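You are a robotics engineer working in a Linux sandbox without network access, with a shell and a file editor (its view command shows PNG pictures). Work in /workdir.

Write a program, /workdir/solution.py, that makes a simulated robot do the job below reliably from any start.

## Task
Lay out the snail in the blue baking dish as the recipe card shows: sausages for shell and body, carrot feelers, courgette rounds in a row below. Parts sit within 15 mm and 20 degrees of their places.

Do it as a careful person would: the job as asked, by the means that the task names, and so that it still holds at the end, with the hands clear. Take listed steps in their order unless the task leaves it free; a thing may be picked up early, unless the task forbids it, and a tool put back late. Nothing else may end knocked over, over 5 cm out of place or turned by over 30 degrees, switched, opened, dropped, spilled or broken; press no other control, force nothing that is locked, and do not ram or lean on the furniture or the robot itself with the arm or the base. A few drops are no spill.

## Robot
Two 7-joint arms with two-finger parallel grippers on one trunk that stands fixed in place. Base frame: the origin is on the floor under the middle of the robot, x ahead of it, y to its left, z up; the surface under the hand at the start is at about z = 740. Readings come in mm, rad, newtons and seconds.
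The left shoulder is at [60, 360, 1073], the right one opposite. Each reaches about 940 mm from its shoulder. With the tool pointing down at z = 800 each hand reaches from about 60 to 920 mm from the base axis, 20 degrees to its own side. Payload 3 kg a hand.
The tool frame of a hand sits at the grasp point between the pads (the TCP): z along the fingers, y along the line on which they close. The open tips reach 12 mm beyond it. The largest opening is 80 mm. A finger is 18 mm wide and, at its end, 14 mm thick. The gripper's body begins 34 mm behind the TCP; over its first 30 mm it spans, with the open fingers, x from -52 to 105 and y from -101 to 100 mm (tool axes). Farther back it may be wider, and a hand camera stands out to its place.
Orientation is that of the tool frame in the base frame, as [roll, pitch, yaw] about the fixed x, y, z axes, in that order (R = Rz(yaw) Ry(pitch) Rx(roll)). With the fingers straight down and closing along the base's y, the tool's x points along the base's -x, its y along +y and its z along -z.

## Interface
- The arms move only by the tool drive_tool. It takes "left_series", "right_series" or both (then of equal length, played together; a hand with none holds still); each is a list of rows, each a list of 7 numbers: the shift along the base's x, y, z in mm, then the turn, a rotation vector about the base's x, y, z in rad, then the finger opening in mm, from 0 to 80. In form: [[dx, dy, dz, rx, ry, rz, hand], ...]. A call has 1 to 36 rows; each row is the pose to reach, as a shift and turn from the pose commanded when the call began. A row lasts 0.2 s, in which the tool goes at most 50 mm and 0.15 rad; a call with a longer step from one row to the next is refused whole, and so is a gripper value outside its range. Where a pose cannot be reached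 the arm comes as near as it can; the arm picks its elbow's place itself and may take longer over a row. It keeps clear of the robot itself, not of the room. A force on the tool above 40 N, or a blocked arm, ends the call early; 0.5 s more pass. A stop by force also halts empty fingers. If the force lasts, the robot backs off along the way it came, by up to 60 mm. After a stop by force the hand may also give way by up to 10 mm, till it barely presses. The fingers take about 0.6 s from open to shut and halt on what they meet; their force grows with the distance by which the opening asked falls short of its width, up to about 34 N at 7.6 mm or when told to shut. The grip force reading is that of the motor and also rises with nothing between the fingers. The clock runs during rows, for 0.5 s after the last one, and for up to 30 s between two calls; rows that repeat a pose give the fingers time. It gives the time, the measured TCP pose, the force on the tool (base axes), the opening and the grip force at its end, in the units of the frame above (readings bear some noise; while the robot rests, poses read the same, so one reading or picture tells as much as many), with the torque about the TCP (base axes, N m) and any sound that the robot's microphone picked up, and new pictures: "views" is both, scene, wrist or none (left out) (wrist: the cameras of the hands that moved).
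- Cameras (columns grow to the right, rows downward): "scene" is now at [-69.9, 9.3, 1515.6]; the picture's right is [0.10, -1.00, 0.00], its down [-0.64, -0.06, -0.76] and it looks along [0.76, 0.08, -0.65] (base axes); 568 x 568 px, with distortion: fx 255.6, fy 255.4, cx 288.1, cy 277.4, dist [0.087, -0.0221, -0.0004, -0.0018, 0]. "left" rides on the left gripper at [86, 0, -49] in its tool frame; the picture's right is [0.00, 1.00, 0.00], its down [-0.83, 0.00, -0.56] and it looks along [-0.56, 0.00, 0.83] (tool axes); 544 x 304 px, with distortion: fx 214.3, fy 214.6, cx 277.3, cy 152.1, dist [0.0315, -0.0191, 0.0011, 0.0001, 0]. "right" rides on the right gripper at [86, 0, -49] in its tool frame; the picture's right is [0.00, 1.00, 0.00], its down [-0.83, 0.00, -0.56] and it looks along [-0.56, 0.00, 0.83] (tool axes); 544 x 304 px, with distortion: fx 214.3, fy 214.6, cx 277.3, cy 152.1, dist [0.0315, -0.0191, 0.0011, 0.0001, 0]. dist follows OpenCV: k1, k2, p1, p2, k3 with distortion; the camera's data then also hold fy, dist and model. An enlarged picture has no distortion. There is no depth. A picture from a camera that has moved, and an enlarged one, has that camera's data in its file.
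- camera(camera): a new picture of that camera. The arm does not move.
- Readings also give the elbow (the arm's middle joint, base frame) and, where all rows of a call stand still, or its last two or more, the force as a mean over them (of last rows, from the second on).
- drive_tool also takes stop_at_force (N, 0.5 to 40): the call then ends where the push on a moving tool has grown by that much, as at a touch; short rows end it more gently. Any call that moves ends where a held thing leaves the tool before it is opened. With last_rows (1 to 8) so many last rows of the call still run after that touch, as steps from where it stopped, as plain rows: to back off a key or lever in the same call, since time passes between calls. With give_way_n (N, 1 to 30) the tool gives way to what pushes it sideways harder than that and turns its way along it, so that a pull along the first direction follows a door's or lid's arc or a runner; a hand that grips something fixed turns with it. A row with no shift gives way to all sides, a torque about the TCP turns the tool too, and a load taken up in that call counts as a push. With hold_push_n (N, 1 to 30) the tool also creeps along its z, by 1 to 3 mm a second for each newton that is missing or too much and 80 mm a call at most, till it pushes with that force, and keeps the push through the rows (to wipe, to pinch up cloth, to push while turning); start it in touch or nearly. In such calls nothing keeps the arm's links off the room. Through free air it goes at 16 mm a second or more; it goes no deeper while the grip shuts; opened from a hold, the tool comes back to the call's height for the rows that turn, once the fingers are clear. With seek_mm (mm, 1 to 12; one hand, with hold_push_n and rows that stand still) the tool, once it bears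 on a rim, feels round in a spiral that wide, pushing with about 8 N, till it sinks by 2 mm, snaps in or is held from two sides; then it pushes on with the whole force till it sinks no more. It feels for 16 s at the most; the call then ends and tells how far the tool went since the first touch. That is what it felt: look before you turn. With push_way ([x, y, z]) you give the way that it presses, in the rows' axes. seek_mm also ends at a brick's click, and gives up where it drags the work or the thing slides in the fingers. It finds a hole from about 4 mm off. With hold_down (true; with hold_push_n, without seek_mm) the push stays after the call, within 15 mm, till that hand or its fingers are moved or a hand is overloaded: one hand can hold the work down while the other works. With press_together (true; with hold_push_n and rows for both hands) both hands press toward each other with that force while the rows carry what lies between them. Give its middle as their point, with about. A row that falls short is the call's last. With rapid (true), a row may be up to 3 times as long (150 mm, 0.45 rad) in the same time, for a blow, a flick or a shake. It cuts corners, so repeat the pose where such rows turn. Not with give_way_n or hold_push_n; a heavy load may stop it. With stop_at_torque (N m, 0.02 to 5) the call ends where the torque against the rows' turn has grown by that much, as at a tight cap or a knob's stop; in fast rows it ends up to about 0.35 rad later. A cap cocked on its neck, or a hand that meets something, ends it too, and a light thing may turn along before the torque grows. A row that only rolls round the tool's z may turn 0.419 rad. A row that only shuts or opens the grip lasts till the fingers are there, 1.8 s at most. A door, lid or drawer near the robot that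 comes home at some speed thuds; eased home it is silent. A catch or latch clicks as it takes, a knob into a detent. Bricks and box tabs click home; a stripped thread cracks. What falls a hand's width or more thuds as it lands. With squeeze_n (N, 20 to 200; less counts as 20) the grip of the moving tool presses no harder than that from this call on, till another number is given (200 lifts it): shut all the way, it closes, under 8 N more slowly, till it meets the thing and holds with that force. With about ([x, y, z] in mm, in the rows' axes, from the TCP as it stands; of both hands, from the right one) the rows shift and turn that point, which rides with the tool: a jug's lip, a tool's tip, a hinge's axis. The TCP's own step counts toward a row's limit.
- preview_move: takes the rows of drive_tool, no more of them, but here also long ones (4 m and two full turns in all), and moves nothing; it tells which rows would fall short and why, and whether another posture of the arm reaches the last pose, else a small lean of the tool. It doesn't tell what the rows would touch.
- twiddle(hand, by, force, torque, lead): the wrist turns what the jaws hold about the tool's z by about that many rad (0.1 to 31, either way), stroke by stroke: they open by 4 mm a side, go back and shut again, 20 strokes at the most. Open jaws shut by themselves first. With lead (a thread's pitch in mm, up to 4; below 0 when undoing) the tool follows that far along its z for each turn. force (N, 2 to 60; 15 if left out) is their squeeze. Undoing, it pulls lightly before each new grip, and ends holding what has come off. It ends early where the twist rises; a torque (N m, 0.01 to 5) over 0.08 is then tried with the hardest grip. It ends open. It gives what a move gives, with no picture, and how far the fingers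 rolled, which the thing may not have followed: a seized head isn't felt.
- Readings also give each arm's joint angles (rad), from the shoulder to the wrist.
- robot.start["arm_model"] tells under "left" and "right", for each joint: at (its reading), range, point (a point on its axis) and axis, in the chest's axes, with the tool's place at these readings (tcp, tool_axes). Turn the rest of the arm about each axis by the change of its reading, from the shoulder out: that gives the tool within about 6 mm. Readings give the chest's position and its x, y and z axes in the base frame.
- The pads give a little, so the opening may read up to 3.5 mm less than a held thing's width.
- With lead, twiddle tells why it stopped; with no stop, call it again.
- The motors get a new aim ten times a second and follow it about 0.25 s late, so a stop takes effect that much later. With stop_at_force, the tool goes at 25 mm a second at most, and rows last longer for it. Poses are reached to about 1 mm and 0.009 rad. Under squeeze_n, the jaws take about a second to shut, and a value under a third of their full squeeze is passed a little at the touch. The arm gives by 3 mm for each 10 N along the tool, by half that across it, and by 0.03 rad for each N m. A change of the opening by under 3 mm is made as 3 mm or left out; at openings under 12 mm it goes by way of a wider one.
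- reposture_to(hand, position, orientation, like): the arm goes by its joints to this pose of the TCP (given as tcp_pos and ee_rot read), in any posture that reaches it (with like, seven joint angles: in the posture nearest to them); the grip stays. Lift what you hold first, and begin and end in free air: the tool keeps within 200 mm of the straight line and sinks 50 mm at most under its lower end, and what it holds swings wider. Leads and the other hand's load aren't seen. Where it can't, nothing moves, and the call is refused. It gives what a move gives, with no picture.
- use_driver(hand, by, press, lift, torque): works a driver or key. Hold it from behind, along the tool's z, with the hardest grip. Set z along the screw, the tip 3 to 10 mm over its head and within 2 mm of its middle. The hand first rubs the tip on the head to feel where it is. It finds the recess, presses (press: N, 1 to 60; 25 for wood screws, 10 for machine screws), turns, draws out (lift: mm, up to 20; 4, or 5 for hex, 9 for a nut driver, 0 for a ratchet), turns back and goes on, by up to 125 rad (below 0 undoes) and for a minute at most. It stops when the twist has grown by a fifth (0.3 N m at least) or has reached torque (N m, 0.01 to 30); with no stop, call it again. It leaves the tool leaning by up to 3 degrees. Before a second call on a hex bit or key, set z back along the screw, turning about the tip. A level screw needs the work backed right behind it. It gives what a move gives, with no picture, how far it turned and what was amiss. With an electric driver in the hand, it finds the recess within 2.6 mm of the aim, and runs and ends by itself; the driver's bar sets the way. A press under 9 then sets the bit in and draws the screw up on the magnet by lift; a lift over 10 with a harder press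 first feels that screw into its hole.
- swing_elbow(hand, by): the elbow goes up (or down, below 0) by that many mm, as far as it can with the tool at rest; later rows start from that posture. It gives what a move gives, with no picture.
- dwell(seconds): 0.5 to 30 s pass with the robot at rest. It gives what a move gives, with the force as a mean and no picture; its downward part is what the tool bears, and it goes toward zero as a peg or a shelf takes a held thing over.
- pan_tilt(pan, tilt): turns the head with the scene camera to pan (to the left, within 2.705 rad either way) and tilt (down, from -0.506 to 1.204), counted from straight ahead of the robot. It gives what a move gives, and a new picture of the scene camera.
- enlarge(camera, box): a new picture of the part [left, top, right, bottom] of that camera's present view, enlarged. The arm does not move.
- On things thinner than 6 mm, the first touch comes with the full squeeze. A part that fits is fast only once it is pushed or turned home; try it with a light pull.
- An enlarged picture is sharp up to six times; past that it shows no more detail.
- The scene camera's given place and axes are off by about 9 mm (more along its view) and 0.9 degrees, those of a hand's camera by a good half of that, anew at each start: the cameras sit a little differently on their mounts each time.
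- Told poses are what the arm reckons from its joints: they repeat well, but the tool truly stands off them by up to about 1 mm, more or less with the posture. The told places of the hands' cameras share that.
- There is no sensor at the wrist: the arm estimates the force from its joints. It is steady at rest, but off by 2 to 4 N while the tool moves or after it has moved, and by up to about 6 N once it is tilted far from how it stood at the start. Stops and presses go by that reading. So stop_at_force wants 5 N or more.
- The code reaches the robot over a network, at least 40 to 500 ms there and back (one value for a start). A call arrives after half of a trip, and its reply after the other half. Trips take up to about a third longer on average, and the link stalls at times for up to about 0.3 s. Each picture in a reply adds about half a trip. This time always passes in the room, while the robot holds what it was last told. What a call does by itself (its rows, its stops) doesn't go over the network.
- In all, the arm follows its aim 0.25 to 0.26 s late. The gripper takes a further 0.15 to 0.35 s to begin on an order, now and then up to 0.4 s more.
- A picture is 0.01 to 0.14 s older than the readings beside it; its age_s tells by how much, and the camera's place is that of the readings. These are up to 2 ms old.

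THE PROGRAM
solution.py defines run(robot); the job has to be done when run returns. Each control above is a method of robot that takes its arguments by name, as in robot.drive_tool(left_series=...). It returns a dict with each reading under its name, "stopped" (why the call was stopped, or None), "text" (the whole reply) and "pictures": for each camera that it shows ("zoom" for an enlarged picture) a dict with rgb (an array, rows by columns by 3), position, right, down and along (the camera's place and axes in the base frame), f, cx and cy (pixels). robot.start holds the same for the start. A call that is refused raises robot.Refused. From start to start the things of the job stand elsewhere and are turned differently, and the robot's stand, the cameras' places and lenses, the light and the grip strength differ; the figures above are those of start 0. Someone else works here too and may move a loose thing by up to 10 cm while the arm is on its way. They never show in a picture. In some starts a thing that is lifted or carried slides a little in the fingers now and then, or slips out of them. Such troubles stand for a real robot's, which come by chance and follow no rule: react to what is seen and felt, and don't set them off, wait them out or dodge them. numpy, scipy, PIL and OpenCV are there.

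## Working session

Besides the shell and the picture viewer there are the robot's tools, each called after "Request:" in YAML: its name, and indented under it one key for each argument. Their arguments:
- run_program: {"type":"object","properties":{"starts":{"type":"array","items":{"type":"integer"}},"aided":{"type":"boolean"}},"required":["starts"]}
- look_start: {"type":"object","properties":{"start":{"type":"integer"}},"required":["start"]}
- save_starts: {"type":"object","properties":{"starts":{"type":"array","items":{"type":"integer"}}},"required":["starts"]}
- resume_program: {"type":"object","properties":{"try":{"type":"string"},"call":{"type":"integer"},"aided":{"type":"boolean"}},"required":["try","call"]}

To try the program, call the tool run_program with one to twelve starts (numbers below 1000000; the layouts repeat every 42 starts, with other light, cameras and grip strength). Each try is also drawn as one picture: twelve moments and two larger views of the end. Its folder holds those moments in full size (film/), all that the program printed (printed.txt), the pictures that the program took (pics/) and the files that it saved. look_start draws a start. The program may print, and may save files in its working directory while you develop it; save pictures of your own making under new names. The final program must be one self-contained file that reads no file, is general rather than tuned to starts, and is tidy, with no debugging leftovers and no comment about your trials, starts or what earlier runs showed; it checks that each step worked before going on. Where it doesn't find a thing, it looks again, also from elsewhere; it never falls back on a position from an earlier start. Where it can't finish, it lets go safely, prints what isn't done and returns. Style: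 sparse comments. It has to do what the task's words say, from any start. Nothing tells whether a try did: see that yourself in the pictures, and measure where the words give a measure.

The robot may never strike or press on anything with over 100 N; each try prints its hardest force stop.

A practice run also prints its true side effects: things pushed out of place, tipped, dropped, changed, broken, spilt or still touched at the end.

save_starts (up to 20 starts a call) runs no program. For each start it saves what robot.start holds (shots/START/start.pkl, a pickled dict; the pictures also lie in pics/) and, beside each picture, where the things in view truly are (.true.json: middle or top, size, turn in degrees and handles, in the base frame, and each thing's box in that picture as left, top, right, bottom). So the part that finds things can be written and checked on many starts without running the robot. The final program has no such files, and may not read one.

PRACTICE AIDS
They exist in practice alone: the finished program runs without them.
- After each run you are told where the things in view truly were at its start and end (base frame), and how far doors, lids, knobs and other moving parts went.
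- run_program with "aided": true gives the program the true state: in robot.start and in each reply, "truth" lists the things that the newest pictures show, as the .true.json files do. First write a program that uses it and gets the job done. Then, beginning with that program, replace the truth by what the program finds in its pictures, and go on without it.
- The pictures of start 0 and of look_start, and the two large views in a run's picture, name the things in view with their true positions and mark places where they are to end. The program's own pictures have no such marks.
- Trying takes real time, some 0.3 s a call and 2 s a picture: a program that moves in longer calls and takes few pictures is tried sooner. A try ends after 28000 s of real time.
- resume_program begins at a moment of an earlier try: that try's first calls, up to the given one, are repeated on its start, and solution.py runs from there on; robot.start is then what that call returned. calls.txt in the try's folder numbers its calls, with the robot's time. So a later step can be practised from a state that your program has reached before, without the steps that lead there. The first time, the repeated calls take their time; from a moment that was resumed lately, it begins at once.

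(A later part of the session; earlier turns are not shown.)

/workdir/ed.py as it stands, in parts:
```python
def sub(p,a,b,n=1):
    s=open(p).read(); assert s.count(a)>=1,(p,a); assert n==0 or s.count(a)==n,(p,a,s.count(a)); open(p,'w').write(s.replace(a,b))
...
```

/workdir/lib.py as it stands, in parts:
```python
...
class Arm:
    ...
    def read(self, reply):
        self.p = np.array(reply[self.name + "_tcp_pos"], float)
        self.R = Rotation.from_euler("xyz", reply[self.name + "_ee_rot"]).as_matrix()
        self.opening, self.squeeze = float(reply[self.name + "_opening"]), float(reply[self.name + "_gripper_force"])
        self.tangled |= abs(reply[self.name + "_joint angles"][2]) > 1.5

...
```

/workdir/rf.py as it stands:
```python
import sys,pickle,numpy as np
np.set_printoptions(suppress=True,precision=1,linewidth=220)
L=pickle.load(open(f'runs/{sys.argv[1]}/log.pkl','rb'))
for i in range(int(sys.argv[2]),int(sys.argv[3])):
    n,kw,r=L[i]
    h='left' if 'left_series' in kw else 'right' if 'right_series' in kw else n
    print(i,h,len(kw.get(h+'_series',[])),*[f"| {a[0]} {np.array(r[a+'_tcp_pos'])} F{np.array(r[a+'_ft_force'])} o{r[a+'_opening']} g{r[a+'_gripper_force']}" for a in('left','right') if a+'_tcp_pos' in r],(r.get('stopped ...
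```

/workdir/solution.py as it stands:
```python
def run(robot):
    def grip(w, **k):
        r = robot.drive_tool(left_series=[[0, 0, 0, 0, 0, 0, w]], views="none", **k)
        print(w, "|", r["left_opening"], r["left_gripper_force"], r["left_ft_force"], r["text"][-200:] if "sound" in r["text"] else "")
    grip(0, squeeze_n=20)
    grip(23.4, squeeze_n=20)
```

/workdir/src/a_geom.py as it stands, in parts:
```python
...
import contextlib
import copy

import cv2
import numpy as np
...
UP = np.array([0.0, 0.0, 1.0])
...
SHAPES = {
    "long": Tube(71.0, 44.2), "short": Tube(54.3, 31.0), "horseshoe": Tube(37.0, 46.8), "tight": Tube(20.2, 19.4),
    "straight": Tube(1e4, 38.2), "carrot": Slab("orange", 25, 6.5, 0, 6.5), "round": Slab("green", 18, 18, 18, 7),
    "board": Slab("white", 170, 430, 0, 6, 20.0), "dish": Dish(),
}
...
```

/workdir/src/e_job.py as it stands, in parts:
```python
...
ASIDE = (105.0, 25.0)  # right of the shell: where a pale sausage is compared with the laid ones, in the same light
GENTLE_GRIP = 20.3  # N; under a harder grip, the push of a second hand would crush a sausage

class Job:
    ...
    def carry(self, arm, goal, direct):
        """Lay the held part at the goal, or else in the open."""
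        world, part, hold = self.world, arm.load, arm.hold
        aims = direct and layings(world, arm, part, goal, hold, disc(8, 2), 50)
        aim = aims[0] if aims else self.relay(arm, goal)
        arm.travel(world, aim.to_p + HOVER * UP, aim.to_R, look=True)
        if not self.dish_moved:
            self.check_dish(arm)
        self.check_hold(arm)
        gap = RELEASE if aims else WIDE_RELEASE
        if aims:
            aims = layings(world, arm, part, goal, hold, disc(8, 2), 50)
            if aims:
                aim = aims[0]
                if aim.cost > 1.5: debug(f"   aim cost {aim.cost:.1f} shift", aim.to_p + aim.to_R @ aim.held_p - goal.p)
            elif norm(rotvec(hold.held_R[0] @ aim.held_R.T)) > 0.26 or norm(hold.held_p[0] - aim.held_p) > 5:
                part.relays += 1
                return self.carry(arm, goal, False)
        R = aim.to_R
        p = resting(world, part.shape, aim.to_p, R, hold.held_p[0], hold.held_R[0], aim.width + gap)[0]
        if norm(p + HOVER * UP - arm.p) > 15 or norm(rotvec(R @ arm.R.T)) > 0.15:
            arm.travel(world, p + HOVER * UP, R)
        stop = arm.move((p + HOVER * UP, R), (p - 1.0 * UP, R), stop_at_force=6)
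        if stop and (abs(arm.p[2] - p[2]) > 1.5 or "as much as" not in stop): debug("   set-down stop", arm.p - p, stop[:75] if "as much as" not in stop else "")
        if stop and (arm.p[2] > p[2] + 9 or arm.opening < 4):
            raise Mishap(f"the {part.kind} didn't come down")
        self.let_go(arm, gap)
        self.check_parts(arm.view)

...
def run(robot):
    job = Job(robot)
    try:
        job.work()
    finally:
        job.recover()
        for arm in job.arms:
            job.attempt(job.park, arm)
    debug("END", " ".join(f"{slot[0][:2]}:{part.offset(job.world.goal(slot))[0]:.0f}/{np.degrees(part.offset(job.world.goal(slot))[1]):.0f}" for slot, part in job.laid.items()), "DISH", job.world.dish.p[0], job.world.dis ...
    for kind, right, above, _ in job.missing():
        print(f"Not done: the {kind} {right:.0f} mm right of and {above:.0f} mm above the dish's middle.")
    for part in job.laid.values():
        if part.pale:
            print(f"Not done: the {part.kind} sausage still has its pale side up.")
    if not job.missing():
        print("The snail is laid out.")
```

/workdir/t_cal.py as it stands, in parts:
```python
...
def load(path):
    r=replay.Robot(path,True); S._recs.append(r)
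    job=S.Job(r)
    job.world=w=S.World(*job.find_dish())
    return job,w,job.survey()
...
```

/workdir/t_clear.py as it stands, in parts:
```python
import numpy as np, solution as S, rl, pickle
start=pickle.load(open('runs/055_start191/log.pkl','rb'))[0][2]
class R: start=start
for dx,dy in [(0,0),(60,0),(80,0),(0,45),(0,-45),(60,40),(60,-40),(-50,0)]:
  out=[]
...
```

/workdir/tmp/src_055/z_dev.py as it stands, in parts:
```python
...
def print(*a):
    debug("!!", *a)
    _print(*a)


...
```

```bash
cd /workdir; cat > mkprobe.py <<'E'
import pickle,sys,numpy as np
L=pickle.load(open(f'runs/{sys.argv[1]}/log.pkl','rb'))
calls=[(n,{**kw,**({'views':'none'} if 'views' in kw else {})}) for n,kw,r in L[int(sys.argv[2])+1:int(sys.argv[3])+1]]
open('solution.py','w').write(f'''CALLS={calls!r}
def run(robot):
    for n,kw in CALLS:
        r=getattr(robot,n)(**kw)
        a='left' if 'left_series' in kw else 'right'
        print(r[a+"_tcp_pos"],r[a+"_opening"],r[a+"_gripper_force"],r[a+"_ft_force"],(r["stopped"] or "")[:60])
''')
for n,kw in calls: print({k:(np.round(v[-1],2).tolist(),len(v)) if 'series' in k else v for k,v in kw.items()})
E
python mkprobe.py 055_start152 177 182; python rf.py 055_start152 189 204
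```

```text
{'left_series': ([-0.19, 0.11, -0.12, 0.0, 0.0, -0.0, 0.0], 1), 'views': 'none', 'squeeze_n': 20}
{'left_series': ([-28.12, 105.04, 49.88, 0.0, 0.0, -0.01, 0.0], 7), 'views': 'none'}
{'left_series': ([-0.04, 0.01, -51.12, -0.0, -0.0, 0.0, 0.0], 3), 'views': 'none', 'stop_at_force': 6}
{'left_series': ([0.17, 0.01, -0.45, -0.0, -0.0, 0.0, 23.5], 1), 'views': 'none', 'squeeze_n': 20}
{'left_series': ([0.14, -0.08, 72.24, -0.0, -0.0, 0.0, 23.5], 4), 'views': 'none'}
189 right 15 | l [ 589.9  559.7 1009.9] F[-0.1 -0.9 -0.1] o23.4 g0.2 | r [689.6 -62.7 999.6] F[-1.9 -0.3  2.6] o23.4 g0.1  
190 right 13 | l [ 589.8  559.7 1009.9] F[-0.8 -1.3 -1.1] o23.4 g0.0 | r [ 557.7 -304.9  816.9] F[-1.   1.7  2.8] o32.4 g0.1  
191 right 3 | l [ 589.7  560.  1010. ] F[-1.2 -1.6 -0.6] o23.4 g0.0 | r [ 558.2 -304.4  767.3] F[-0.8  1.9  1.8] o32.4 g0.1  
192 right 1 | l [ 589.8  560.  1010. ] F[-1.2 -1.5 -0.7] o23.4 g0.0 | r [ 558.2 -304.5  767.3] F[-0.7  1.7  2. ] o16.6 g21.4  
193 right 14 | l [ 589.7  559.8 1010. ] F[ 0.3 -0.9  0.3] o23.4 g0.0 | r [665.7  44.9 822.9] F[-1.2  2.5  0.9] o16.6 g21.8  
194 right 3 | l [ 589.6  559.9 1010.1] F[-0.8 -1.6 -0.3] o23.4 g0.1 | r [666.5  45.5 773.2] F[-1.3  2.   4.4] o16.6 g22.3  
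195 right 1 | l [ 589.7  559.8 1010. ] F[-0.8 -1.7 -0.3] o23.4 g0.1 | r [666.   45.5 771.1] F[-0.5  0.8  3.6] o22.3 g0.1  
196 right 4 | l [ 589.7  559.8 1010. ] F[-0.7 -1.8 -0.2] o23.4 g0.1 | r [665.7  45.1 843.8] F[-1.6  2.4  1.4] o22.3 g0.2  
197 right 14 | l [ 590.2  559.6 1010. ] F[ 0.  -1.4 -0.5] o23.4 g0.0 | r [ 822.  -342.6  816.1] F[-0.5  1.3  1.4] o32.4 g0.0  
198 right 3 | l [ 589.9  560.  1009.9] F[-0.1 -1.1 -0.5] o23.4 g0.1 | r [ 822.3 -341.7  767.1] F[-0.7  0.9  2.2] o32.4 g0.1  
199 right 1 | l [ 589.9  560.  1009.9] F[ 0.  -1.1 -0.6] o23.4 g0.1 | r [ 822.3 -341.8  767.3] F[-0.4  1.   2.2] o16.2 g22.0  
200 right 24 | l [ 589.7  560.1 1010. ] F[-1.7 -1.6 -1.2] o23.4 g0.1 | r [720.8 -54.8 822.2] F[-1.5  0.6  1.4] o16.2 g22.6  
201 right 4 | l [ 589.6  560.2 1010. ] F[-0.7 -0.8  0.5] o23.4 g0.0 | r [706.9 -16.2 822.8] F[-0.1  1.1  1. ] o16.2 g21.7  
202 right 3 | l [ 589.7  559.9 1010.1] F[-0.7 -0.7  0.4] o23.4 g0.0 | r [706.8 -15.7 773.2] F[-2.3 -0.3  5.8] o16.2 g22.4  
203 right 1 | l [ 589.8  559.9 1010. ] F[-0.7 -0.8  0.5] o23.4 g0.1 | r [706.8 -15.6 771.2] F[-1.   1.4  1.4] o22.3 g0.2  
```

Request:
resume_program:
  try: "055_start152"
  call: 177

```text
start 152: the program ran to its end; ended at 595 s after 5 calls; force stops 0; side effects: snail curl2 broken; picture: runs/058_start152/film.png
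truly, at the start (base frame, mm): tight curled sausage middle [512.0, 358.0, 749.0], turned 126.0 degrees; horseshoe sausage middle [790.0, 325.0, 761.0], turned 0.0 degrees; short curved sausage middle [508.0, 162.0, 749.0], turned 149.0 degrees; short curved sausage middle [760.0, 437.0, 761.0], turned 151.0 degrees; long curved sausage middle [899.0, 426.0, 755.0], turned -91.0 degrees; long curved sausage middle [586.0, 469.0, 761.0], turned -27.0 degrees; straight sausage middle [570.0, -300.0, 761.0], turned 26.0 degrees; straight sausage middle [823.0, -343.0, 761.0], turned 131.0 degrees; carrot stick middle [897.0, -226.0, 756.0], turned 141.0 degrees; carrot stick middle [850.0, -252.0, 758.0], turned -90.0 degrees; courgette round middle [780.0, -163.0, 759.0], turned -60.0 degrees; courgette round middle [785.0, -247.0, 759.0], turned -40.0 degrees; courgette round middle [713.0, -158.0, 759.0], turned -110.0 degrees; courgette round middle [746.0, -373.0, 754.0], turned 37.0 degrees; courgette round middle [491.0, -180.0, 747.0], turned 156.0 degrees; courgette round middle [680.0, -358.0, 759.0], turned -48.0 degrees
truly, at the end (base frame, mm): tight curled sausage middle [754.0, 93.0, 767.0], turned 0.0 degrees; horseshoe sausage middle [738.0, 134.0, 767.0], turned 1.0 degrees; short curved sausage middle [714.0, 69.0, 767.0], turned -45.0 degrees; short curved sausage middle [793.0, 71.0, 767.0], turned -133.0 degrees; long curved sausage middle [687.0, 159.0, 767.0], turned 45.0 degrees; long curved sausage middle [785.0, 161.0, 767.0], turned -45.0 degrees; straight sausage middle [570.0, -300.0, 761.0], turned 26.0 degrees; straight sausage middle [823.0, -343.0, 761.0], turned 131.0 degrees; carrot stick middle [898.0, -226.0, 756.0], turned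 141.0 degrees; carrot stick middle [850.0, -252.0, 758.0], turned -90.0 degrees; courgette round middle [627.0, 19.0, 765.0], turned 47.0 degrees; courgette round middle [626.0, 119.0, 765.0], turned 42.0 degrees; courgette round middle [624.0, -80.0, 765.0], turned -2.0 degrees; courgette round middle [625.0, 218.0, 765.0], turned 8.0 degrees; courgette round middle [623.0, 71.0, 765.0], turned 124.0 degrees; courgette round middle [626.0, 169.0, 765.0], turned -100.0 degrees
[729.0, -23.0, 773.6] 16.9 22.1 [-1.5, -1.4, 1.4] 
[700.0, 82.2, 822.9] 16.6 22.0 [-0.6, -2.8, 0.4] 
[700.1, 81.9, 773.3] 16.6 21.9 [-0.2, -0.7, 1.6] stopped in row 3 (left hand): the force on the tool changed 
[700.1, 82.0, 773.3] 23.4 0.0 [-0.2, -0.8, 1.2] 
[700.3, 82.2, 845.1] 23.4 0.1 [0.0, -0.2, -0.9]
```

```bash
cd /workdir; python - <<'E'
s=open('solution.py').read()
s=s.replace("def run(robot):","import numpy as np\nfor row in CALLS[2][1]['left_series']: row[2]*=(51.12-2.0)/51.12\nCALLS[3][1]['left_series'][0][2]=0\ndef run(robot):")
open('solution.py','w').write(s)
E
```

```text
(no output)
```

Request:
resume_program:
  try: "055_start152"
  call: 177

```text
start 152: the program ran to its end; ended at 594 s after 5 calls; force stops 0; side effects: none; picture: runs/059_start152/film.png
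truly, at the start (base frame, mm): tight curled sausage middle [512.0, 358.0, 749.0], turned 126.0 degrees; horseshoe sausage middle [790.0, 325.0, 761.0], turned 0.0 degrees; short curved sausage middle [508.0, 162.0, 749.0], turned 149.0 degrees; short curved sausage middle [760.0, 437.0, 761.0], turned 151.0 degrees; long curved sausage middle [899.0, 426.0, 755.0], turned -91.0 degrees; long curved sausage middle [586.0, 469.0, 761.0], turned -27.0 degrees; straight sausage middle [570.0, -300.0, 761.0], turned 26.0 degrees; straight sausage middle [823.0, -343.0, 761.0], turned 131.0 degrees; carrot stick middle [897.0, -226.0, 756.0], turned 141.0 degrees; carrot stick middle [850.0, -252.0, 758.0], turned -90.0 degrees; courgette round middle [780.0, -163.0, 759.0], turned -60.0 degrees; courgette round middle [785.0, -247.0, 759.0], turned -40.0 degrees; courgette round middle [713.0, -158.0, 759.0], turned -110.0 degrees; courgette round middle [746.0, -373.0, 754.0], turned 37.0 degrees; courgette round middle [491.0, -180.0, 747.0], turned 156.0 degrees; courgette round middle [680.0, -358.0, 759.0], turned -48.0 degrees
truly, at the end (base frame, mm): tight curled sausage middle [754.0, 93.0, 767.0], turned 0.0 degrees; horseshoe sausage middle [738.0, 134.0, 767.0], turned 1.0 degrees; short curved sausage middle [714.0, 69.0, 767.0], turned -45.0 degrees; short curved sausage middle [793.0, 71.0, 767.0], turned -133.0 degrees; long curved sausage middle [687.0, 159.0, 767.0], turned 45.0 degrees; long curved sausage middle [785.0, 161.0, 767.0], turned -45.0 degrees; straight sausage middle [570.0, -300.0, 761.0], turned 26.0 degrees; straight sausage middle [823.0, -343.0, 761.0], turned 131.0 degrees; carrot stick middle [898.0, -226.0, 756.0], turned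 141.0 degrees; carrot stick middle [850.0, -252.0, 758.0], turned -90.0 degrees; courgette round middle [627.0, 19.0, 765.0], turned 47.0 degrees; courgette round middle [626.0, 119.0, 765.0], turned 42.0 degrees; courgette round middle [624.0, -80.0, 765.0], turned -2.0 degrees; courgette round middle [625.0, 218.0, 765.0], turned 8.0 degrees; courgette round middle [623.0, 71.0, 765.0], turned 124.0 degrees; courgette round middle [626.0, 169.0, 765.0], turned -100.0 degrees
[729.0, -23.0, 773.6] 16.9 22.1 [-1.5, -1.4, 1.4] 
[700.0, 82.2, 822.9] 16.6 22.0 [-0.6, -2.8, 0.4] 
[699.9, 81.9, 773.8] 16.6 21.9 [-0.7, -1.7, 1.1] 
[699.9, 82.0, 773.8] 23.4 0.0 [-0.8, -1.7, 1.1] 
[700.0, 82.3, 845.5] 23.4 0.1 [-0.1, -1.1, -0.4]
```

```bash
cd /workdir; export OMP_NUM_THREADS=1; cat > t_down.py <<'E'
import glob,pickle,numpy as np,sys
out=[]
for d in sum([sorted(glob.glob(f'runs/{r}_start*')) for r in sys.argv[1:]],[]):
    try: L=pickle.load(open(d+'/log.pkl','rb'))
    except: continue
    for i in range(1,len(L)-1):
        n,kw,r=L[i]
        if kw.get('stop_at_force')==6:
            a='left' if 'left_series' in kw else 'right'
            z0=L[i-1][2][a+'_tcp_pos'][2]; aim=z0+kw[a+'_series'][-1][2]
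            out.append((r[a+'_opening'],r[a+'_tcp_pos'][2]-aim,bool(r['stopped']),r[a+'_tcp_pos'][2]-L[i+1][2][a+'_tcp_pos'][2]))
out=np.array(out)
np.set_printoptions(suppress=True,precision=1,linewidth=200)
for name,m in (('carrot',out[:,0]<14),('sausage',(out[:,0]>14)&(out[:,0]<25)),('round',(out[:,0]>25)&(out[:,0]<40)),('tight',out[:,0]>40)):
    o=out[m]; print(name,len(o),'above aim',np.percentile(o[:,1],[1,5,25,50,75,90,95,99,100]),'stopped',o[:,2].mean().round(2))
E
python t_down.py 046 047 048 055
```

```text
carrot 79 above aim [-0.1  0.1  0.7  0.9  1.4  1.8  2.2  3.9  4.5] stopped 0.3
sausage 395 above aim [-0.5  0.1  0.7  1.   1.4  1.6  2.   3.3  4.8] stopped 0.26
round 315 above aim [-0.1  0.2  0.6  1.   1.3  1.7  2.1  4.   5.8] stopped 0.51
tight 55 above aim [0.1 0.2 0.8 1.1 1.8 2.6 3.  3.2 3.4] stopped 0.53
```

```bash
cd /workdir; export OMP_NUM_THREADS=1; python - <<'E'
from ed import *
sub(E,'''(p - 1.0 * UP, R), stop_at_force=6)''','''(p + SETTLE * UP, R), stop_at_force=6)''')
sub(E,'''GENTLE_GRIP = 20.3''','''SETTLE = 1.2  # a part is let go this far above the floor, so as not to press it
GENTLE_GRIP = 20.3''')
sub(E,'''    for kind, right, above, _ in job.missing():
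        print(f"Not done: the {kind} {right:.0f} mm right of and {above:.0f} mm above the dish's middle.")
    for part in job.laid.values():
        if part.pale:
            print(f"Not done: the {part.kind} sausage still has its pale side up.")
    if not job.missing():
        print("The snail is laid out.")
''','''    job.report()
''')
sub(E,'''

def run(robot):''','''
    def report(self):
        names = {kind: f"{kind} sausage" for kind in SHAPES} | {"round": "courgette round", "carrot": "carrot stick"}
        missing = Counter(names[slot[0]] for slot in self.missing())
        for name, count in missing.items():
            print(f"Not done: {count} x {name} not in place.")
        if not missing:
            print("Every part of the snail is in its place.")
        for part in self.laid.values():
            if part.pale:
                print(f"A {names[part.kind]} still lies with its pale side up.")


def run(robot):''')
sub(A,'''import copy
''','''import copy
from collections import Counter
''')
E
./build.sh; cat src/z_dev.py | head -60
```

```text
# ---- dev recorder
import pickle as _pk, time as _time, traceback as _tb
np.set_printoptions(suppress=True, precision=1, linewidth=200)
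_lines, _recs = [], []


def debug(*a):
    _lines.append(f"[{len(_recs[-1].log) - 1 if _recs else 0}] " + " ".join(str(x) for x in a))


_print = print


def print(*a):
    debug("!!", *a)
    _print(*a)


class _Rec:
    def __init__(s, robot):
        s.r, s.start, s.Refused, s.log = robot, robot.start, robot.Refused, []
        s.keep("start", {}, robot.start)

    def keep(s, name, kw, rep):
        rep = dict(rep)
        rep["pictures"] = {k: dict(c, rgb=cv2.imencode(".png", c["rgb"])[1]) for k, c in (rep.get("pictures") or {}).items()}
        s.log.append((name, kw, rep))

    def __getattr__(s, name):
        def call(**kw):
            rep = getattr(s.r, name)(**kw)
            s.keep(name, kw, rep)
            return rep
        return call


_run = run


def run(robot):
    rec = _Rec(robot)
    _recs.append(rec)
    del _lines[:]
    t0, c0 = _time.time(), _time.process_time()
    try:
        _run(rec)
    except Exception:
        print(_tb.format_exc())
    finally:
        debug(f"real {_time.time() - t0:.0f} s, cpu {_time.process_time() - c0:.0f} s")
        _pk.dump(rec.log, open("log.pkl", "wb"))
        open("debug.txt", "w").write("\n".join(_lines) + "\n")
```

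Request:
run_program:
  starts: [191,152,134,182,171,172,173,175,176,177,179,181]

```text
start 191: the program ran to its end; ended at 781 s after 246 calls; force stops 0; side effects: none; picture: runs/060_start191/film.png
truly, at the start (base frame, mm): tight curled sausage middle [456.0, 331.0, 749.0], turned 94.0 degrees; horseshoe sausage middle [740.0, 275.0, 761.0], turned 0.0 degrees; short curved sausage middle [604.0, 387.0, 761.0], turned -88.0 degrees; short curved sausage middle [846.0, 414.0, 758.0], turned 40.0 degrees; long curved sausage middle [696.0, 378.0, 761.0], turned -19.0 degrees; long curved sausage middle [515.0, 467.0, 754.0], turned -163.0 degrees; straight sausage middle [514.0, -335.0, 761.0], turned -106.0 degrees; straight sausage middle [723.0, -373.0, 761.0], turned -143.0 degrees; carrot stick middle [856.0, -374.0, 754.0], turned 2.0 degrees; carrot stick middle [784.0, -245.0, 758.0], turned -90.0 degrees; courgette round middle [735.0, -225.0, 759.0], turned -90.0 degrees; courgette round middle [735.0, -297.0, 759.0], turned -40.0 degrees; courgette round middle [670.0, -225.0, 759.0], turned 10.0 degrees; courgette round middle [857.0, -288.0, 753.0], turned 150.0 degrees; courgette round middle [606.0, -299.0, 759.0], turned 110.0 degrees; courgette round middle [463.0, -162.0, 747.0], turned -107.0 degrees
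truly, at the end (base frame, mm): tight curled sausage middle [704.0, 44.0, 767.0], turned -178.0 degrees; horseshoe sausage middle [688.0, 84.0, 767.0], turned -1.0 degrees; short curved sausage middle [745.0, 22.0, 767.0], turned -135.0 degrees; short curved sausage middle [665.0, 20.0, 767.0], turned 134.0 degrees; long curved sausage middle [737.0, 109.0, 767.0], turned -44.0 degrees; long curved sausage middle [638.0, 108.0, 767.0], turned 45.0 degrees; straight sausage middle [619.0, 8.0, 767.0], turned -90.0 degrees; straight sausage middle [658.0, -66.0, 767.0], turned 158.0 degrees; carrot stick middle [732.0, -118.0, 764.0], turned -40.0 degrees; carrot stick middle [742.0, -66.0, 764.0], turned -162.0 degrees; courgette round middle [577.0, 19.0, 765.0], turned 6.0 degrees; courgette round middle [576.0, 119.0, 765.0], turned 31.0 degrees; courgette round middle [573.0, -30.0, 765.0], turned -114.0 degrees; courgette round middle [574.0, 169.0, 765.0], turned 106.0 degrees; courgette round middle [573.0, 71.0, 765.0], turned 39.0 degrees; courgette round middle [577.0, -81.0, 765.0], turned -71.0 degrees
Every part of the snail is in its place.

start 152: the program ran to its end; ended at 735 s after 229 calls; force stops 0; side effects: none; picture: runs/060_start152/film.png
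truly, at the start (base frame, mm): tight curled sausage middle [512.0, 358.0, 749.0], turned 126.0 degrees; horseshoe sausage middle [790.0, 325.0, 761.0], turned 0.0 degrees; short curved sausage middle [508.0, 162.0, 749.0], turned 149.0 degrees; short curved sausage middle [760.0, 437.0, 761.0], turned 151.0 degrees; long curved sausage middle [899.0, 426.0, 755.0], turned -91.0 degrees; long curved sausage middle [586.0, 469.0, 761.0], turned -27.0 degrees; straight sausage middle [570.0, -300.0, 761.0], turned 26.0 degrees; straight sausage middle [823.0, -343.0, 761.0], turned 131.0 degrees; carrot stick middle [897.0, -226.0, 756.0], turned 141.0 degrees; carrot stick middle [850.0, -252.0, 758.0], turned -90.0 degrees; courgette round middle [780.0, -163.0, 759.0], turned -60.0 degrees; courgette round middle [785.0, -247.0, 759.0], turned -40.0 degrees; courgette round middle [713.0, -158.0, 759.0], turned -110.0 degrees; courgette round middle [746.0, -373.0, 754.0], turned 37.0 degrees; courgette round middle [491.0, -180.0, 747.0], turned 156.0 degrees; courgette round middle [680.0, -358.0, 759.0], turned -48.0 degrees
truly, at the end (base frame, mm): tight curled sausage middle [754.0, 92.0, 767.0], turned 0.0 degrees; horseshoe sausage middle [737.0, 134.0, 767.0], turned 0.0 degrees; short curved sausage middle [715.0, 70.0, 767.0], turned -44.0 degrees; short curved sausage middle [794.0, 71.0, 767.0], turned -134.0 degrees; long curved sausage middle [688.0, 161.0, 767.0], turned 46.0 degrees; long curved sausage middle [787.0, 159.0, 767.0], turned -45.0 degrees; straight sausage middle [668.0, 57.0, 767.0], turned 90.0 degrees; straight sausage middle [707.0, -16.0, 767.0], turned -22.0 degrees; carrot stick middle [783.0, -70.0, 764.0], turned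 141.0 degrees; carrot stick middle [791.0, -17.0, 764.0], turned -162.0 degrees; courgette round middle [627.0, 20.0, 765.0], turned 43.0 degrees; courgette round middle [626.0, 118.0, 765.0], turned -48.0 degrees; courgette round middle [625.0, -80.0, 765.0], turned 1.0 degrees; courgette round middle [625.0, 219.0, 765.0], turned -129.0 degrees; courgette round middle [625.0, 68.0, 765.0], turned -13.0 degrees; courgette round middle [623.0, 170.0, 765.0], turned -124.0 degrees
Every part of the snail is in its place.
A tight sausage still lies with its pale side up.
A short sausage still lies with its pale side up.

start 134: the program ran to its end; ended at 627 s after 203 calls; force stops 0; side effects: none; picture: runs/060_start134/film.png
truly, at the start (base frame, mm): tight curled sausage middle [534.0, 450.0, 761.0], turned -135.0 degrees; horseshoe sausage middle [737.0, 477.0, 761.0], turned -77.0 degrees; short curved sausage middle [446.0, 327.0, 749.0], turned -161.0 degrees; short curved sausage middle [633.0, 522.0, 761.0], turned 25.0 degrees; long curved sausage middle [853.0, 516.0, 757.0], turned 107.0 degrees; long curved sausage middle [614.0, 616.0, 754.0], turned -4.0 degrees; straight sausage middle [533.0, -202.0, 761.0], turned 91.0 degrees; straight sausage middle [714.0, -234.0, 761.0], turned 110.0 degrees; carrot stick middle [810.0, -144.0, 758.0], turned -35.0 degrees; carrot stick middle [837.0, -68.0, 758.0], turned -113.0 degrees; courgette round middle [650.0, -209.0, 759.0], turned -62.0 degrees; courgette round middle [793.0, -248.0, 759.0], turned -42.0 degrees; courgette round middle [737.0, -148.0, 759.0], turned -19.0 degrees; courgette round middle [730.0, -60.0, 759.0], turned -33.0 degrees; courgette round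 middle [459.0, -3.0, 747.0], turned -93.0 degrees; courgette round middle [465.0, -85.0, 747.0], turned 7.0 degrees
truly, at the end (base frame, mm): tight curled sausage middle [704.0, 194.0, 767.0], turned -174.0 degrees; horseshoe sausage middle [687.0, 234.0, 767.0], turned 0.0 degrees; short curved sausage middle [742.0, 170.0, 767.0], turned -134.0 degrees; short curved sausage middle [664.0, 170.0, 767.0], turned 133.0 degrees; long curved sausage middle [736.0, 259.0, 767.0], turned -45.0 degrees; long curved sausage middle [638.0, 259.0, 767.0], turned 45.0 degrees; straight sausage middle [620.0, 157.0, 767.0], turned 90.0 degrees; straight sausage middle [657.0, 84.0, 767.0], turned -22.0 degrees; carrot stick middle [742.0, 83.0, 764.0], turned 18.0 degrees; carrot stick middle [731.0, 32.0, 764.0], turned 140.0 degrees; courgette round middle [570.0, 275.0, 765.0], turned 120.0 degrees; courgette round middle [578.0, 315.0, 765.0], turned -178.0 degrees; courgette round middle [577.0, 218.0, 765.0], turned -87.0 degrees; courgette round middle [577.0, 169.0, 765.0], turned 81.0 degrees; courgette round middle [575.0, 18.0, 765.0], turned 142.0 degrees; courgette round middle [575.0, 121.0, 765.0], turned -26.0 degrees
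Every part of the snail is in its place.

start 182: the program ran to its end; ended at 552 s after 185 calls; force stops 0; side effects: none; picture: runs/060_start182/film.png
truly, at the start (base frame, mm): tight curled sausage middle [483.0, 134.0, 752.0], turned 94.0 degrees; horseshoe sausage middle [688.0, 316.0, 761.0], turned -21.0 degrees; short curved sausage middle [476.0, 386.0, 749.0], turned 97.0 degrees; short curved sausage middle [830.0, 469.0, 761.0], turned -34.0 degrees; long curved sausage middle [832.0, 368.0, 761.0], turned 31.0 degrees; long curved sausage middle [554.0, 440.0, 761.0], turned 43.0 degrees; straight sausage middle [570.0, -340.0, 761.0], turned 2.0 degrees; straight sausage middle [740.0, -322.0, 761.0], turned 0.0 degrees; carrot stick middle [798.0, -210.0, 758.0], turned -105.0 degrees; carrot stick middle [692.0, -375.0, 754.0], turned -131.0 degrees; courgette round middle [676.0, -265.0, 759.0], turned 35.0 degrees; courgette round middle [856.0, -207.0, 753.0], turned -109.0 degrees; courgette round middle [670.0, -175.0, 759.0], turned 10.0 degrees; courgette round middle [834.0, -296.0, 759.0], turned -160.0 degrees; courgette round middle [493.0, -6.0, 756.0], turned 86.0 degrees; courgette round middle [605.0, -247.0, 759.0], turned 160.0 degrees
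truly, at the end (base frame, mm): tight curled sausage middle [704.0, 92.0, 767.0], turned -179.0 degrees; horseshoe sausage middle [687.0, 132.0, 767.0], turned 0.0 degrees; short curved sausage middle [664.0, 69.0, 767.0], turned 134.0 degrees; short curved sausage middle [744.0, 68.0, 767.0], turned -133.0 degrees; long curved sausage middle [638.0, 157.0, 767.0], turned 44.0 degrees; long curved sausage middle [737.0, 158.0, 767.0], turned -46.0 degrees; straight sausage middle [659.0, -20.0, 767.0], turned -22.0 degrees; straight sausage middle [619.0, 55.0, 767.0], turned -90.0 degrees; carrot stick middle [741.0, -18.0, 764.0], turned -162.0 degrees; carrot stick middle [733.0, -71.0, 764.0], turned 140.0 degrees; courgette round middle [572.0, 121.0, 765.0], turned 172.0 degrees; courgette round middle [574.0, 218.0, 765.0], turned -158.0 degrees; courgette round middle [576.0, -32.0, 765.0], turned 120.0 degrees; courgette round middle [577.0, 170.0, 765.0], turned 145.0 degrees; courgette round middle [576.0, -81.0, 765.0], turned 133.0 degrees; courgette round middle [576.0, 68.0, 765.0], turned 50.0 degrees
Every part of the snail is in its place.

start 171: the program ran to its end; ended at 564 s after 190 calls; force stops 0; side effects: none; picture: runs/060_start171/film.png
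truly, at the start (base frame, mm): tight curled sausage middle [625.0, 376.0, 761.0], turned -155.0 degrees; horseshoe sausage middle [757.0, 353.0, 761.0], turned 178.0 degrees; short curved sausage middle [593.0, 475.0, 761.0], turned -3.0 degrees; short curved sausage middle [805.0, 549.0, 761.0], turned -167.0 degrees; long curved sausage middle [750.0, 464.0, 761.0], turned -165.0 degrees; long curved sausage middle [489.0, 419.0, 755.0], turned -93.0 degrees; straight sausage middle [516.0, -242.0, 761.0], turned -161.0 degrees; straight sausage middle [755.0, -307.0, 761.0], turned -56.0 degrees; carrot stick middle [853.0, -176.0, 753.0], turned -116.0 degrees; carrot stick middle [704.0, -122.0, 758.0], turned -143.0 degrees; courgette round middle [766.0, -131.0, 759.0], turned -154.0 degrees; courgette round middle [735.0, -197.0, 759.0], turned -40.0 degrees; courgette round middle [852.0, -243.0, 754.0], turned -99.0 degrees; courgette round middle [662.0, -286.0, 759.0], turned 155.0 degrees; courgette round middle [473.0, -149.0, 747.0], turned 35.0 degrees; courgette round middle [477.0, -65.0, 747.0], turned -100.0 degrees
truly, at the end (base frame, mm): tight curled sausage middle [705.0, 144.0, 767.0], turned -175.0 degrees; horseshoe sausage middle [688.0, 183.0, 767.0], turned -1.0 degrees; short curved sausage middle [742.0, 120.0, 767.0], turned -136.0 degrees; short curved sausage middle [665.0, 119.0, 767.0], turned 136.0 degrees; long curved sausage middle [737.0, 209.0, 767.0], turned -44.0 degrees; long curved sausage middle [637.0, 209.0, 767.0], turned 45.0 degrees; straight sausage middle [619.0, 107.0, 767.0], turned -90.0 degrees; straight sausage middle [658.0, 33.0, 767.0], turned 158.0 degrees; carrot stick middle [732.0, -19.0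, 764.0], turned 140.0 degrees; carrot stick middle [741.0, 33.0, 764.0], turned -162.0 degrees; courgette round middle [577.0, 120.0, 765.0], turned -83.0 degrees; courgette round middle [578.0, 171.0, 765.0], turned 169.0 degrees; courgette round middle [575.0, 270.0, 765.0], turned -20.0 degrees; courgette round middle [577.0, 220.0, 765.0], turned -110.0 degrees; courgette round middle [577.0, 70.0, 765.0], turned 67.0 degrees; courgette round middle [578.0, 21.0, 765.0], turned 114.0 degrees
Every part of the snail is in its place.

start 172: the program ran to its end; ended at 703 s after 220 calls; force stops 0; side effects: none; picture: runs/060_start172/film.png
truly, at the start (base frame, mm): tight curled sausage middle [567.0, 501.0, 761.0], turned 75.0 degrees; horseshoe sausage middle [790.0, 425.0, 761.0], turned 0.0 degrees; short curved sausage middle [665.0, 435.0, 761.0], turned -32.0 degrees; short curved sausage middle [775.0, 597.0, 761.0], turned 84.0 degrees; long curved sausage middle [800.0, 502.0, 761.0], turned 0.0 degrees; long curved sausage middle [668.0, 583.0, 761.0], turned -178.0 degrees; straight sausage middle [504.0, -128.0, 749.0], turned -109.0 degrees; straight sausage middle [807.0, -254.0, 761.0], turned -149.0 degrees; carrot stick middle [911.0, -231.0, 746.0], turned 77.0 degrees; carrot stick middle [886.0, -122.0, 758.0], turned -109.0 degrees; courgette round middle [819.0, -80.0, 759.0], turned -20.0 degrees; courgette round middle [822.0, -171.0, 759.0], turned -148.0 degrees; courgette round middle [720.0, -75.0, 759.0], turned 10.0 degrees; courgette round middle [709.0, -256.0, 759.0], turned 94.0 degrees; courgette round middle [655.0, -75.0, 759.0], turned 110.0 degrees; courgette round middle [664.0, -134.0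, 759.0], turned -18.0 degrees
truly, at the end (base frame, mm): tight curled sausage middle [750.0, 192.0, 767.0], turned 177.0 degrees; horseshoe sausage middle [738.0, 234.0, 767.0], turned 0.0 degrees; short curved sausage middle [793.0, 172.0, 767.0], turned -134.0 degrees; short curved sausage middle [717.0, 166.0, 767.0], turned 135.0 degrees; long curved sausage middle [788.0, 259.0, 767.0], turned -45.0 degrees; long curved sausage middle [688.0, 256.0, 767.0], turned 45.0 degrees; straight sausage middle [667.0, 157.0, 767.0], turned -90.0 degrees; straight sausage middle [708.0, 81.0, 767.0], turned -22.0 degrees; carrot stick middle [782.0, 32.0, 764.0], turned -40.0 degrees; carrot stick middle [792.0, 83.0, 764.0], turned -162.0 degrees; courgette round middle [627.0, 222.0, 765.0], turned -46.0 degrees; courgette round middle [627.0, 269.0, 765.0], turned -159.0 degrees; courgette round middle [626.0, 119.0, 765.0], turned 174.0 degrees; courgette round middle [625.0, 319.0, 765.0], turned 42.0 degrees; courgette round middle [624.0, 18.0, 765.0], turned -136.0 degrees; courgette round middle [623.0, 170.0, 765.0], turned 102.0 degrees
Every part of the snail is in its place.

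start 173: the program ran to its end; ended at 635 s after 204 calls; force stops 0; side effects: none; picture: runs/060_start173/film.png
truly, at the start (base frame, mm): tight curled sausage middle [508.0, 505.0, 761.0], turned 94.0 degrees; horseshoe sausage middle [740.0, 375.0, 761.0], turned 0.0 degrees; short curved sausage middle [472.0, 319.0, 753.0], turned -164.0 degrees; short curved sausage middle [673.0, 445.0, 761.0], turned 3.0 degrees; long curved sausage middle [835.0, 398.0, 761.0], turned 106.0 degrees; long curved sausage middle [587.0, 562.0, 754.0], turned 5.0 degrees; straight sausage middle [541.0, -165.0, 761.0], turned -88.0 degrees; straight sausage middle [740.0, -272.0, 761.0], turned 0.0 degrees; carrot stick middle [794.0, -333.0, 746.0], turned -158.0 degrees; carrot stick middle [856.0, -277.0, 754.0], turned 151.0 degrees; courgette round middle [672.0, -322.0, 754.0], turned -75.0 degrees; courgette round middle [824.0, -193.0, 759.0], turned -111.0 degrees; courgette round middle [670.0, -125.0, 759.0], turned 10.0 degrees; courgette round middle [700.0, -227.0, 759.0], turned -105.0 degrees; courgette round middle [588.0, -104.0, 759.0], turned -178.0 degrees; courgette round middle [454.0, -144.0, 747.0], turned 9.0 degrees
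truly, at the end (base frame, mm): tight curled sausage middle [704.0, 142.0, 767.0], turned -178.0 degrees; horseshoe sausage middle [688.0, 184.0, 767.0], turned 2.0 degrees; short curved sausage middle [664.0, 122.0, 767.0], turned 136.0 degrees; short curved sausage middle [746.0, 120.0, 767.0], turned -134.0 degrees; long curved sausage middle [739.0, 207.0, 767.0], turned -44.0 degrees; long curved sausage middle [637.0, 207.0, 767.0], turned 46.0 degrees; straight sausage middle [617.0, 107.0, 767.0], turned -90.0 degrees; straight sausage middle [658.0, 33.0, 767.0], turned -22.0 degrees; carrot stick middle [732.0, -17.0, 764.0], turned -40.0 degrees; carrot stick middle [742.0, 35.0, 764.0], turned -162.0 degrees; courgette round middle [575.0, 269.0, 765.0], turned -152.0 degrees; courgette round middle [574.0, 221.0, 765.0], turned 10.0 degrees; courgette round middle [577.0, 69.0, 765.0], turned 120.0 degrees; courgette round middle [576.0, 169.0, 765.0], turned -17.0 degrees; courgette round middle [575.0, -30.0, 765.0], turned -51.0 degrees; courgette round middle [572.0, 122.0, 765.0], turned -38.0 degrees
Every part of the snail is in its place.

start 175: the program ran to its end; ended at 834 s after 248 calls; force stops 0; side effects: none; picture: runs/060_start175/film.png
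truly, at the start (base frame, mm): tight curled sausage middle [530.0, 510.0, 752.0], turned 69.0 degrees; horseshoe sausage middle [775.0, 444.0, 761.0], turned -160.0 degrees; short curved sausage middle [651.0, 516.0, 761.0], turned 136.0 degrees; short curved sausage middle [730.0, 561.0, 761.0], turned -102.0 degrees; long curved sausage middle [908.0, 494.0, 749.0], turned -88.0 degrees; long curved sausage middle [515.0, 404.0, 749.0], turned -111.0 degrees; straight sausage middle [577.0, -204.0, 761.0], turned -109.0 degrees; straight sausage middle [863.0, -251.0, 761.0], turned 1.0 degrees; carrot stick middle [850.0, -72.0, 758.0], turned -90.0 degrees; carrot stick middle [897.0, -92.0, 756.0], turned 164.0 degrees; courgette round middle [785.0, -75.0, 759.0], turned -90.0 degrees; courgette round middle [791.0, -173.0, 759.0], turned 62.0 degrees; courgette round middle [705.0, -141.0, 759.0], turned 81.0 degrees; courgette round middle [781.0, -268.0, 755.0], turned -105.0 degrees; courgette round middle [543.0, 108.0, 756.0], turned -88.0 degrees; courgette round middle [514.0, -24.0, 747.0], turned 2.0 degrees
truly, at the end (base frame, mm): tight curled sausage middle [754.0, 194.0, 767.0], turned -180.0 degrees; horseshoe sausage middle [735.0, 233.0, 767.0], turned -1.0 degrees; short curved sausage middle [791.0, 170.0, 767.0], turned -135.0 degrees; short curved sausage middle [714.0, 170.0, 767.0], turned 135.0 degrees; long curved sausage middle [688.0, 260.0, 767.0], turned 45.0 degrees; long curved sausage middle [784.0, 257.0, 767.0], turned -45.0 degrees; straight sausage middle [669.0, 157.0, 767.0], turned -90.0 degrees; straight sausage middle [708.0, 81.0, 767.0], turned -22.0 degrees; carrot stick middle [792.0, 83.0, 764.0], turned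 -162.0 degrees; carrot stick middle [782.0, 32.0, 764.0], turned -40.0 degrees; courgette round middle [627.0, 169.0, 765.0], turned -48.0 degrees; courgette round middle [623.0, 271.0, 765.0], turned 100.0 degrees; courgette round middle [623.0, 219.0, 765.0], turned -10.0 degrees; courgette round middle [625.0, 318.0, 765.0], turned -46.0 degrees; courgette round middle [624.0, 69.0, 765.0], turned -40.0 degrees; courgette round middle [628.0, 120.0, 765.0], turned -157.0 degrees
Trouble: something seems to have moved.
Every part of the snail is in its place.

start 176: the program ran to its end; ended at 678 s after 202 calls; force stops 0; side effects: none; picture: runs/060_start176/film.png
truly, at the start (base frame, mm): tight curled sausage middle [534.0, 450.0, 761.0], turned -135.0 degrees; horseshoe sausage middle [737.0, 477.0, 761.0], turned -77.0 degrees; short curved sausage middle [446.0, 327.0, 749.0], turned -161.0 degrees; short curved sausage middle [633.0, 522.0, 761.0], turned 25.0 degrees; long curved sausage middle [853.0, 516.0, 757.0], turned 107.0 degrees; long curved sausage middle [614.0, 616.0, 754.0], turned -4.0 degrees; straight sausage middle [533.0, -202.0, 761.0], turned 91.0 degrees; straight sausage middle [714.0, -234.0, 761.0], turned 110.0 degrees; carrot stick middle [810.0, -144.0, 758.0], turned -35.0 degrees; carrot stick middle [837.0, -68.0, 758.0], turned -113.0 degrees; courgette round middle [650.0, -209.0, 759.0], turned -62.0 degrees; courgette round middle [793.0, -248.0, 759.0], turned -42.0 degrees; courgette round middle [737.0, -148.0, 759.0], turned -19.0 degrees; courgette round middle [730.0, -60.0, 759.0], turned -33.0 degrees; courgette round middle [459.0, -3.0, 747.0], turned -93.0 degrees; courgette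 round middle [465.0, -85.0, 747.0], turned 7.0 degrees
truly, at the end (base frame, mm): tight curled sausage middle [704.0, 193.0, 767.0], turned -180.0 degrees; horseshoe sausage middle [687.0, 235.0, 767.0], turned 1.0 degrees; short curved sausage middle [744.0, 171.0, 767.0], turned -134.0 degrees; short curved sausage middle [665.0, 170.0, 767.0], turned 135.0 degrees; long curved sausage middle [737.0, 257.0, 767.0], turned -45.0 degrees; long curved sausage middle [638.0, 260.0, 767.0], turned 45.0 degrees; straight sausage middle [621.0, 155.0, 767.0], turned 90.0 degrees; straight sausage middle [657.0, 82.0, 767.0], turned -22.0 degrees; carrot stick middle [741.0, 84.0, 764.0], turned 18.0 degrees; carrot stick middle [731.0, 33.0, 764.0], turned 140.0 degrees; courgette round middle [574.0, 269.0, 765.0], turned -164.0 degrees; courgette round middle [574.0, 319.0, 765.0], turned -81.0 degrees; courgette round middle [574.0, 220.0, 765.0], turned 168.0 degrees; courgette round middle [579.0, 167.0, 765.0], turned 33.0 degrees; courgette round middle [575.0, 20.0, 765.0], turned 133.0 degrees; courgette round middle [576.0, 119.0, 765.0], turned -155.0 degrees
Every part of the snail is in its place.

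start 177: the program ran to its end; ended at 606 s after 203 calls; force stops 0; side effects: none; picture: runs/060_start177/film.png
truly, at the start (base frame, mm): tight curled sausage middle [464.0, 222.0, 749.0], turned 174.0 degrees; horseshoe sausage middle [740.0, 275.0, 761.0], turned 0.0 degrees; short curved sausage middle [523.0, 322.0, 761.0], turned 66.0 degrees; short curved sausage middle [821.0, 427.0, 761.0], turned -45.0 degrees; long curved sausage middle [698.0, 340.0, 761.0], turned 167.0 degrees; long curved sausage middle [591.0, 463.0, 759.0], turned 101.0 degrees; straight sausage middle [570.0, -403.0, 761.0], turned -45.0 degrees; straight sausage middle [773.0, -404.0, 761.0], turned 115.0 degrees; carrot stick middle [800.0, -222.0, 758.0], turned -90.0 degrees; carrot stick middle [865.0, -379.0, 746.0], turned -115.0 degrees; courgette round middle [852.0, -240.0, 754.0], turned -176.0 degrees; courgette round middle [678.0, -220.0, 759.0], turned 125.0 degrees; courgette round middle [674.0, -294.0, 759.0], turned 175.0 degrees; courgette round middle [849.0, -317.0, 755.0], turned -95.0 degrees; courgette round middle [581.0, -240.0, 759.0], turned -2.0 degrees; courgette round middle [605.0, -297.0, 759.0], turned 160.0 degrees
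truly, at the end (base frame, mm): tight curled sausage middle [701.0, 42.0, 767.0], turned -180.0 degrees; horseshoe sausage middle [688.0, 84.0, 767.0], turned 0.0 degrees; short curved sausage middle [743.0, 21.0, 767.0], turned -136.0 degrees; short curved sausage middle [666.0, 18.0, 767.0], turned 135.0 degrees; long curved sausage middle [738.0, 109.0, 767.0], turned -45.0 degrees; long curved sausage middle [639.0, 109.0, 767.0], turned 45.0 degrees; straight sausage middle [620.0, 6.0, 767.0], turned -90.0 degrees; straight sausage middle [659.0, -69.0, 767.0], turned -22.0 degrees; carrot stick middle [743.0, -66.0, 764.0], turned -162.0 degrees; carrot stick middle [734.0, -121.0, 764.0], turned 140.0 degrees; courgette round middle [577.0, 119.0, 765.0], turned 41.0 degrees; courgette round middle [577.0, -31.0, 765.0], turned -121.0 degrees; courgette round middle [574.0, 71.0, 765.0], turned 135.0 degrees; courgette round middle [575.0, 169.0, 765.0], turned -87.0 degrees; courgette round middle [574.0, -80.0, 765.0], turned -108.0 degrees; courgette round middle [577.0, 19.0, 765.0], turned -17.0 degrees
Every part of the snail is in its place.

start 179: the program ran to its end; ended at 596 s after 192 calls; force stops 0; side effects: none; picture: runs/060_start179/film.png
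truly, at the start (base frame, mm): tight curled sausage middle [536.0, 410.0, 749.0], turned -81.0 degrees; horseshoe sausage middle [736.0, 362.0, 761.0], turned -28.0 degrees; short curved sausage middle [676.0, 449.0, 761.0], turned 25.0 degrees; short curved sausage middle [865.0, 496.0, 761.0], turned 47.0 degrees; long curved sausage middle [886.0, 419.0, 760.0], turned -2.0 degrees; long curved sausage middle [505.0, 269.0, 749.0], turned 138.0 degrees; straight sausage middle [577.0, -364.0, 760.0], turned -62.0 degrees; straight sausage middle [717.0, -370.0, 759.0], turned 130.0 degrees; carrot stick middle [872.0, -341.0, 758.0], turned -56.0 degrees; carrot stick middle [796.0, -185.0, 758.0], turned 8.0 degrees; courgette round middle [900.0, -227.0, 755.0], turned -13.0 degrees; courgette round middle [785.0, -247.0, 759.0], turned -40.0 degrees; courgette round middle [710.0, -277.0, 759.0], turned -96.0 degrees; courgette round middle [799.0, -313.0, 759.0], turned -13.0 degrees; courgette round middle [520.0, -71.0, 747.0], turned 27.0 degrees; courgette round middle [655.0, -247.0, 759.0], turned 160.0 degrees
truly, at the end (base frame, mm): tight curled sausage middle [754.0, 93.0, 767.0], turned 180.0 degrees; horseshoe sausage middle [738.0, 135.0, 767.0], turned 0.0 degrees; short curved sausage middle [790.0, 69.0, 767.0], turned -134.0 degrees; short curved sausage middle [714.0, 70.0, 767.0], turned 136.0 degrees; long curved sausage middle [785.0, 161.0, 767.0], turned -43.0 degrees; long curved sausage middle [686.0, 160.0, 767.0], turned 46.0 degrees; straight sausage middle [707.0, -16.0, 767.0], turned 158.0 degrees; straight sausage middle [665.0, 59.0, 767.0], turned -90.0 degrees; carrot stick middle [781.0, -66.0, 764.0], turned -39.0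 degrees; carrot stick middle [790.0, -15.0, 764.0], turned -162.0 degrees; courgette round middle [624.0, 220.0, 765.0], turned -79.0 degrees; courgette round middle [622.0, 73.0, 765.0], turned 91.0 degrees; courgette round middle [626.0, 122.0, 765.0], turned -14.0 degrees; courgette round middle [626.0, 171.0, 765.0], turned 84.0 degrees; courgette round middle [624.0, -79.0, 765.0], turned -90.0 degrees; courgette round middle [626.0, 21.0, 765.0], turned -167.0 degrees
Every part of the snail is in its place.

start 181: the program ran to its end; ended at 798 s after 219 calls; force stops 0; side effects: none; picture: runs/060_start181/film.png
truly, at the start (base frame, mm): tight curled sausage middle [501.0, 436.0, 761.0], turned 19.0 degrees; horseshoe sausage middle [800.0, 425.0, 761.0], turned -97.0 degrees; short curved sausage middle [486.0, 330.0, 749.0], turned 90.0 degrees; short curved sausage middle [724.0, 565.0, 761.0], turned -9.0 degrees; long curved sausage middle [818.0, 538.0, 761.0], turned -86.0 degrees; long curved sausage middle [482.0, 528.0, 749.0], turned -80.0 degrees; straight sausage middle [540.0, -204.0, 761.0], turned 179.0 degrees; straight sausage middle [863.0, -167.0, 749.0], turned -83.0 degrees; carrot stick middle [689.0, -217.0, 758.0], turned -121.0 degrees; carrot stick middle [747.0, -176.0, 758.0], turned 90.0 degrees; courgette round middle [783.0, -96.0, 759.0], turned -107.0 degrees; courgette round middle [680.0, -146.0, 759.0], turned -102.0 degrees; courgette round middle [760.0, -267.0, 756.0], turned 158.0 degrees; courgette round middle [664.0, -75.0, 759.0], turned -9.0 degrees; courgette round middle [494.0, -45.0, 756.0], turned -96.0 degrees; courgette round middle [605.0, -147.0, 759.0], turned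 160.0 degrees
truly, at the end (base frame, mm): tight curled sausage middle [705.0, 191.0, 767.0], turned 179.0 degrees; horseshoe sausage middle [683.0, 231.0, 767.0], turned -3.0 degrees; short curved sausage middle [667.0, 168.0, 767.0], turned 137.0 degrees; short curved sausage middle [743.0, 170.0, 767.0], turned -135.0 degrees; long curved sausage middle [733.0, 255.0, 767.0], turned -45.0 degrees; long curved sausage middle [640.0, 259.0, 767.0], turned 47.0 degrees; straight sausage middle [619.0, 155.0, 767.0], turned 90.0 degrees; straight sausage middle [658.0, 81.0, 767.0], turned -22.0 degrees; carrot stick middle [731.0, 32.0, 764.0], turned -40.0 degrees; carrot stick middle [742.0, 83.0, 764.0], turned -162.0 degrees; courgette round middle [577.0, 217.0, 765.0], turned -29.0 degrees; courgette round middle [575.0, 271.0, 765.0], turned -113.0 degrees; courgette round middle [575.0, 319.0, 765.0], turned -152.0 degrees; courgette round middle [577.0, 119.0, 765.0], turned 144.0 degrees; courgette round middle [576.0, 19.0, 765.0], turned -36.0 degrees; courgette round middle [577.0, 169.0, 765.0], turned -3.0 degrees
Every part of the snail is in its place.
```

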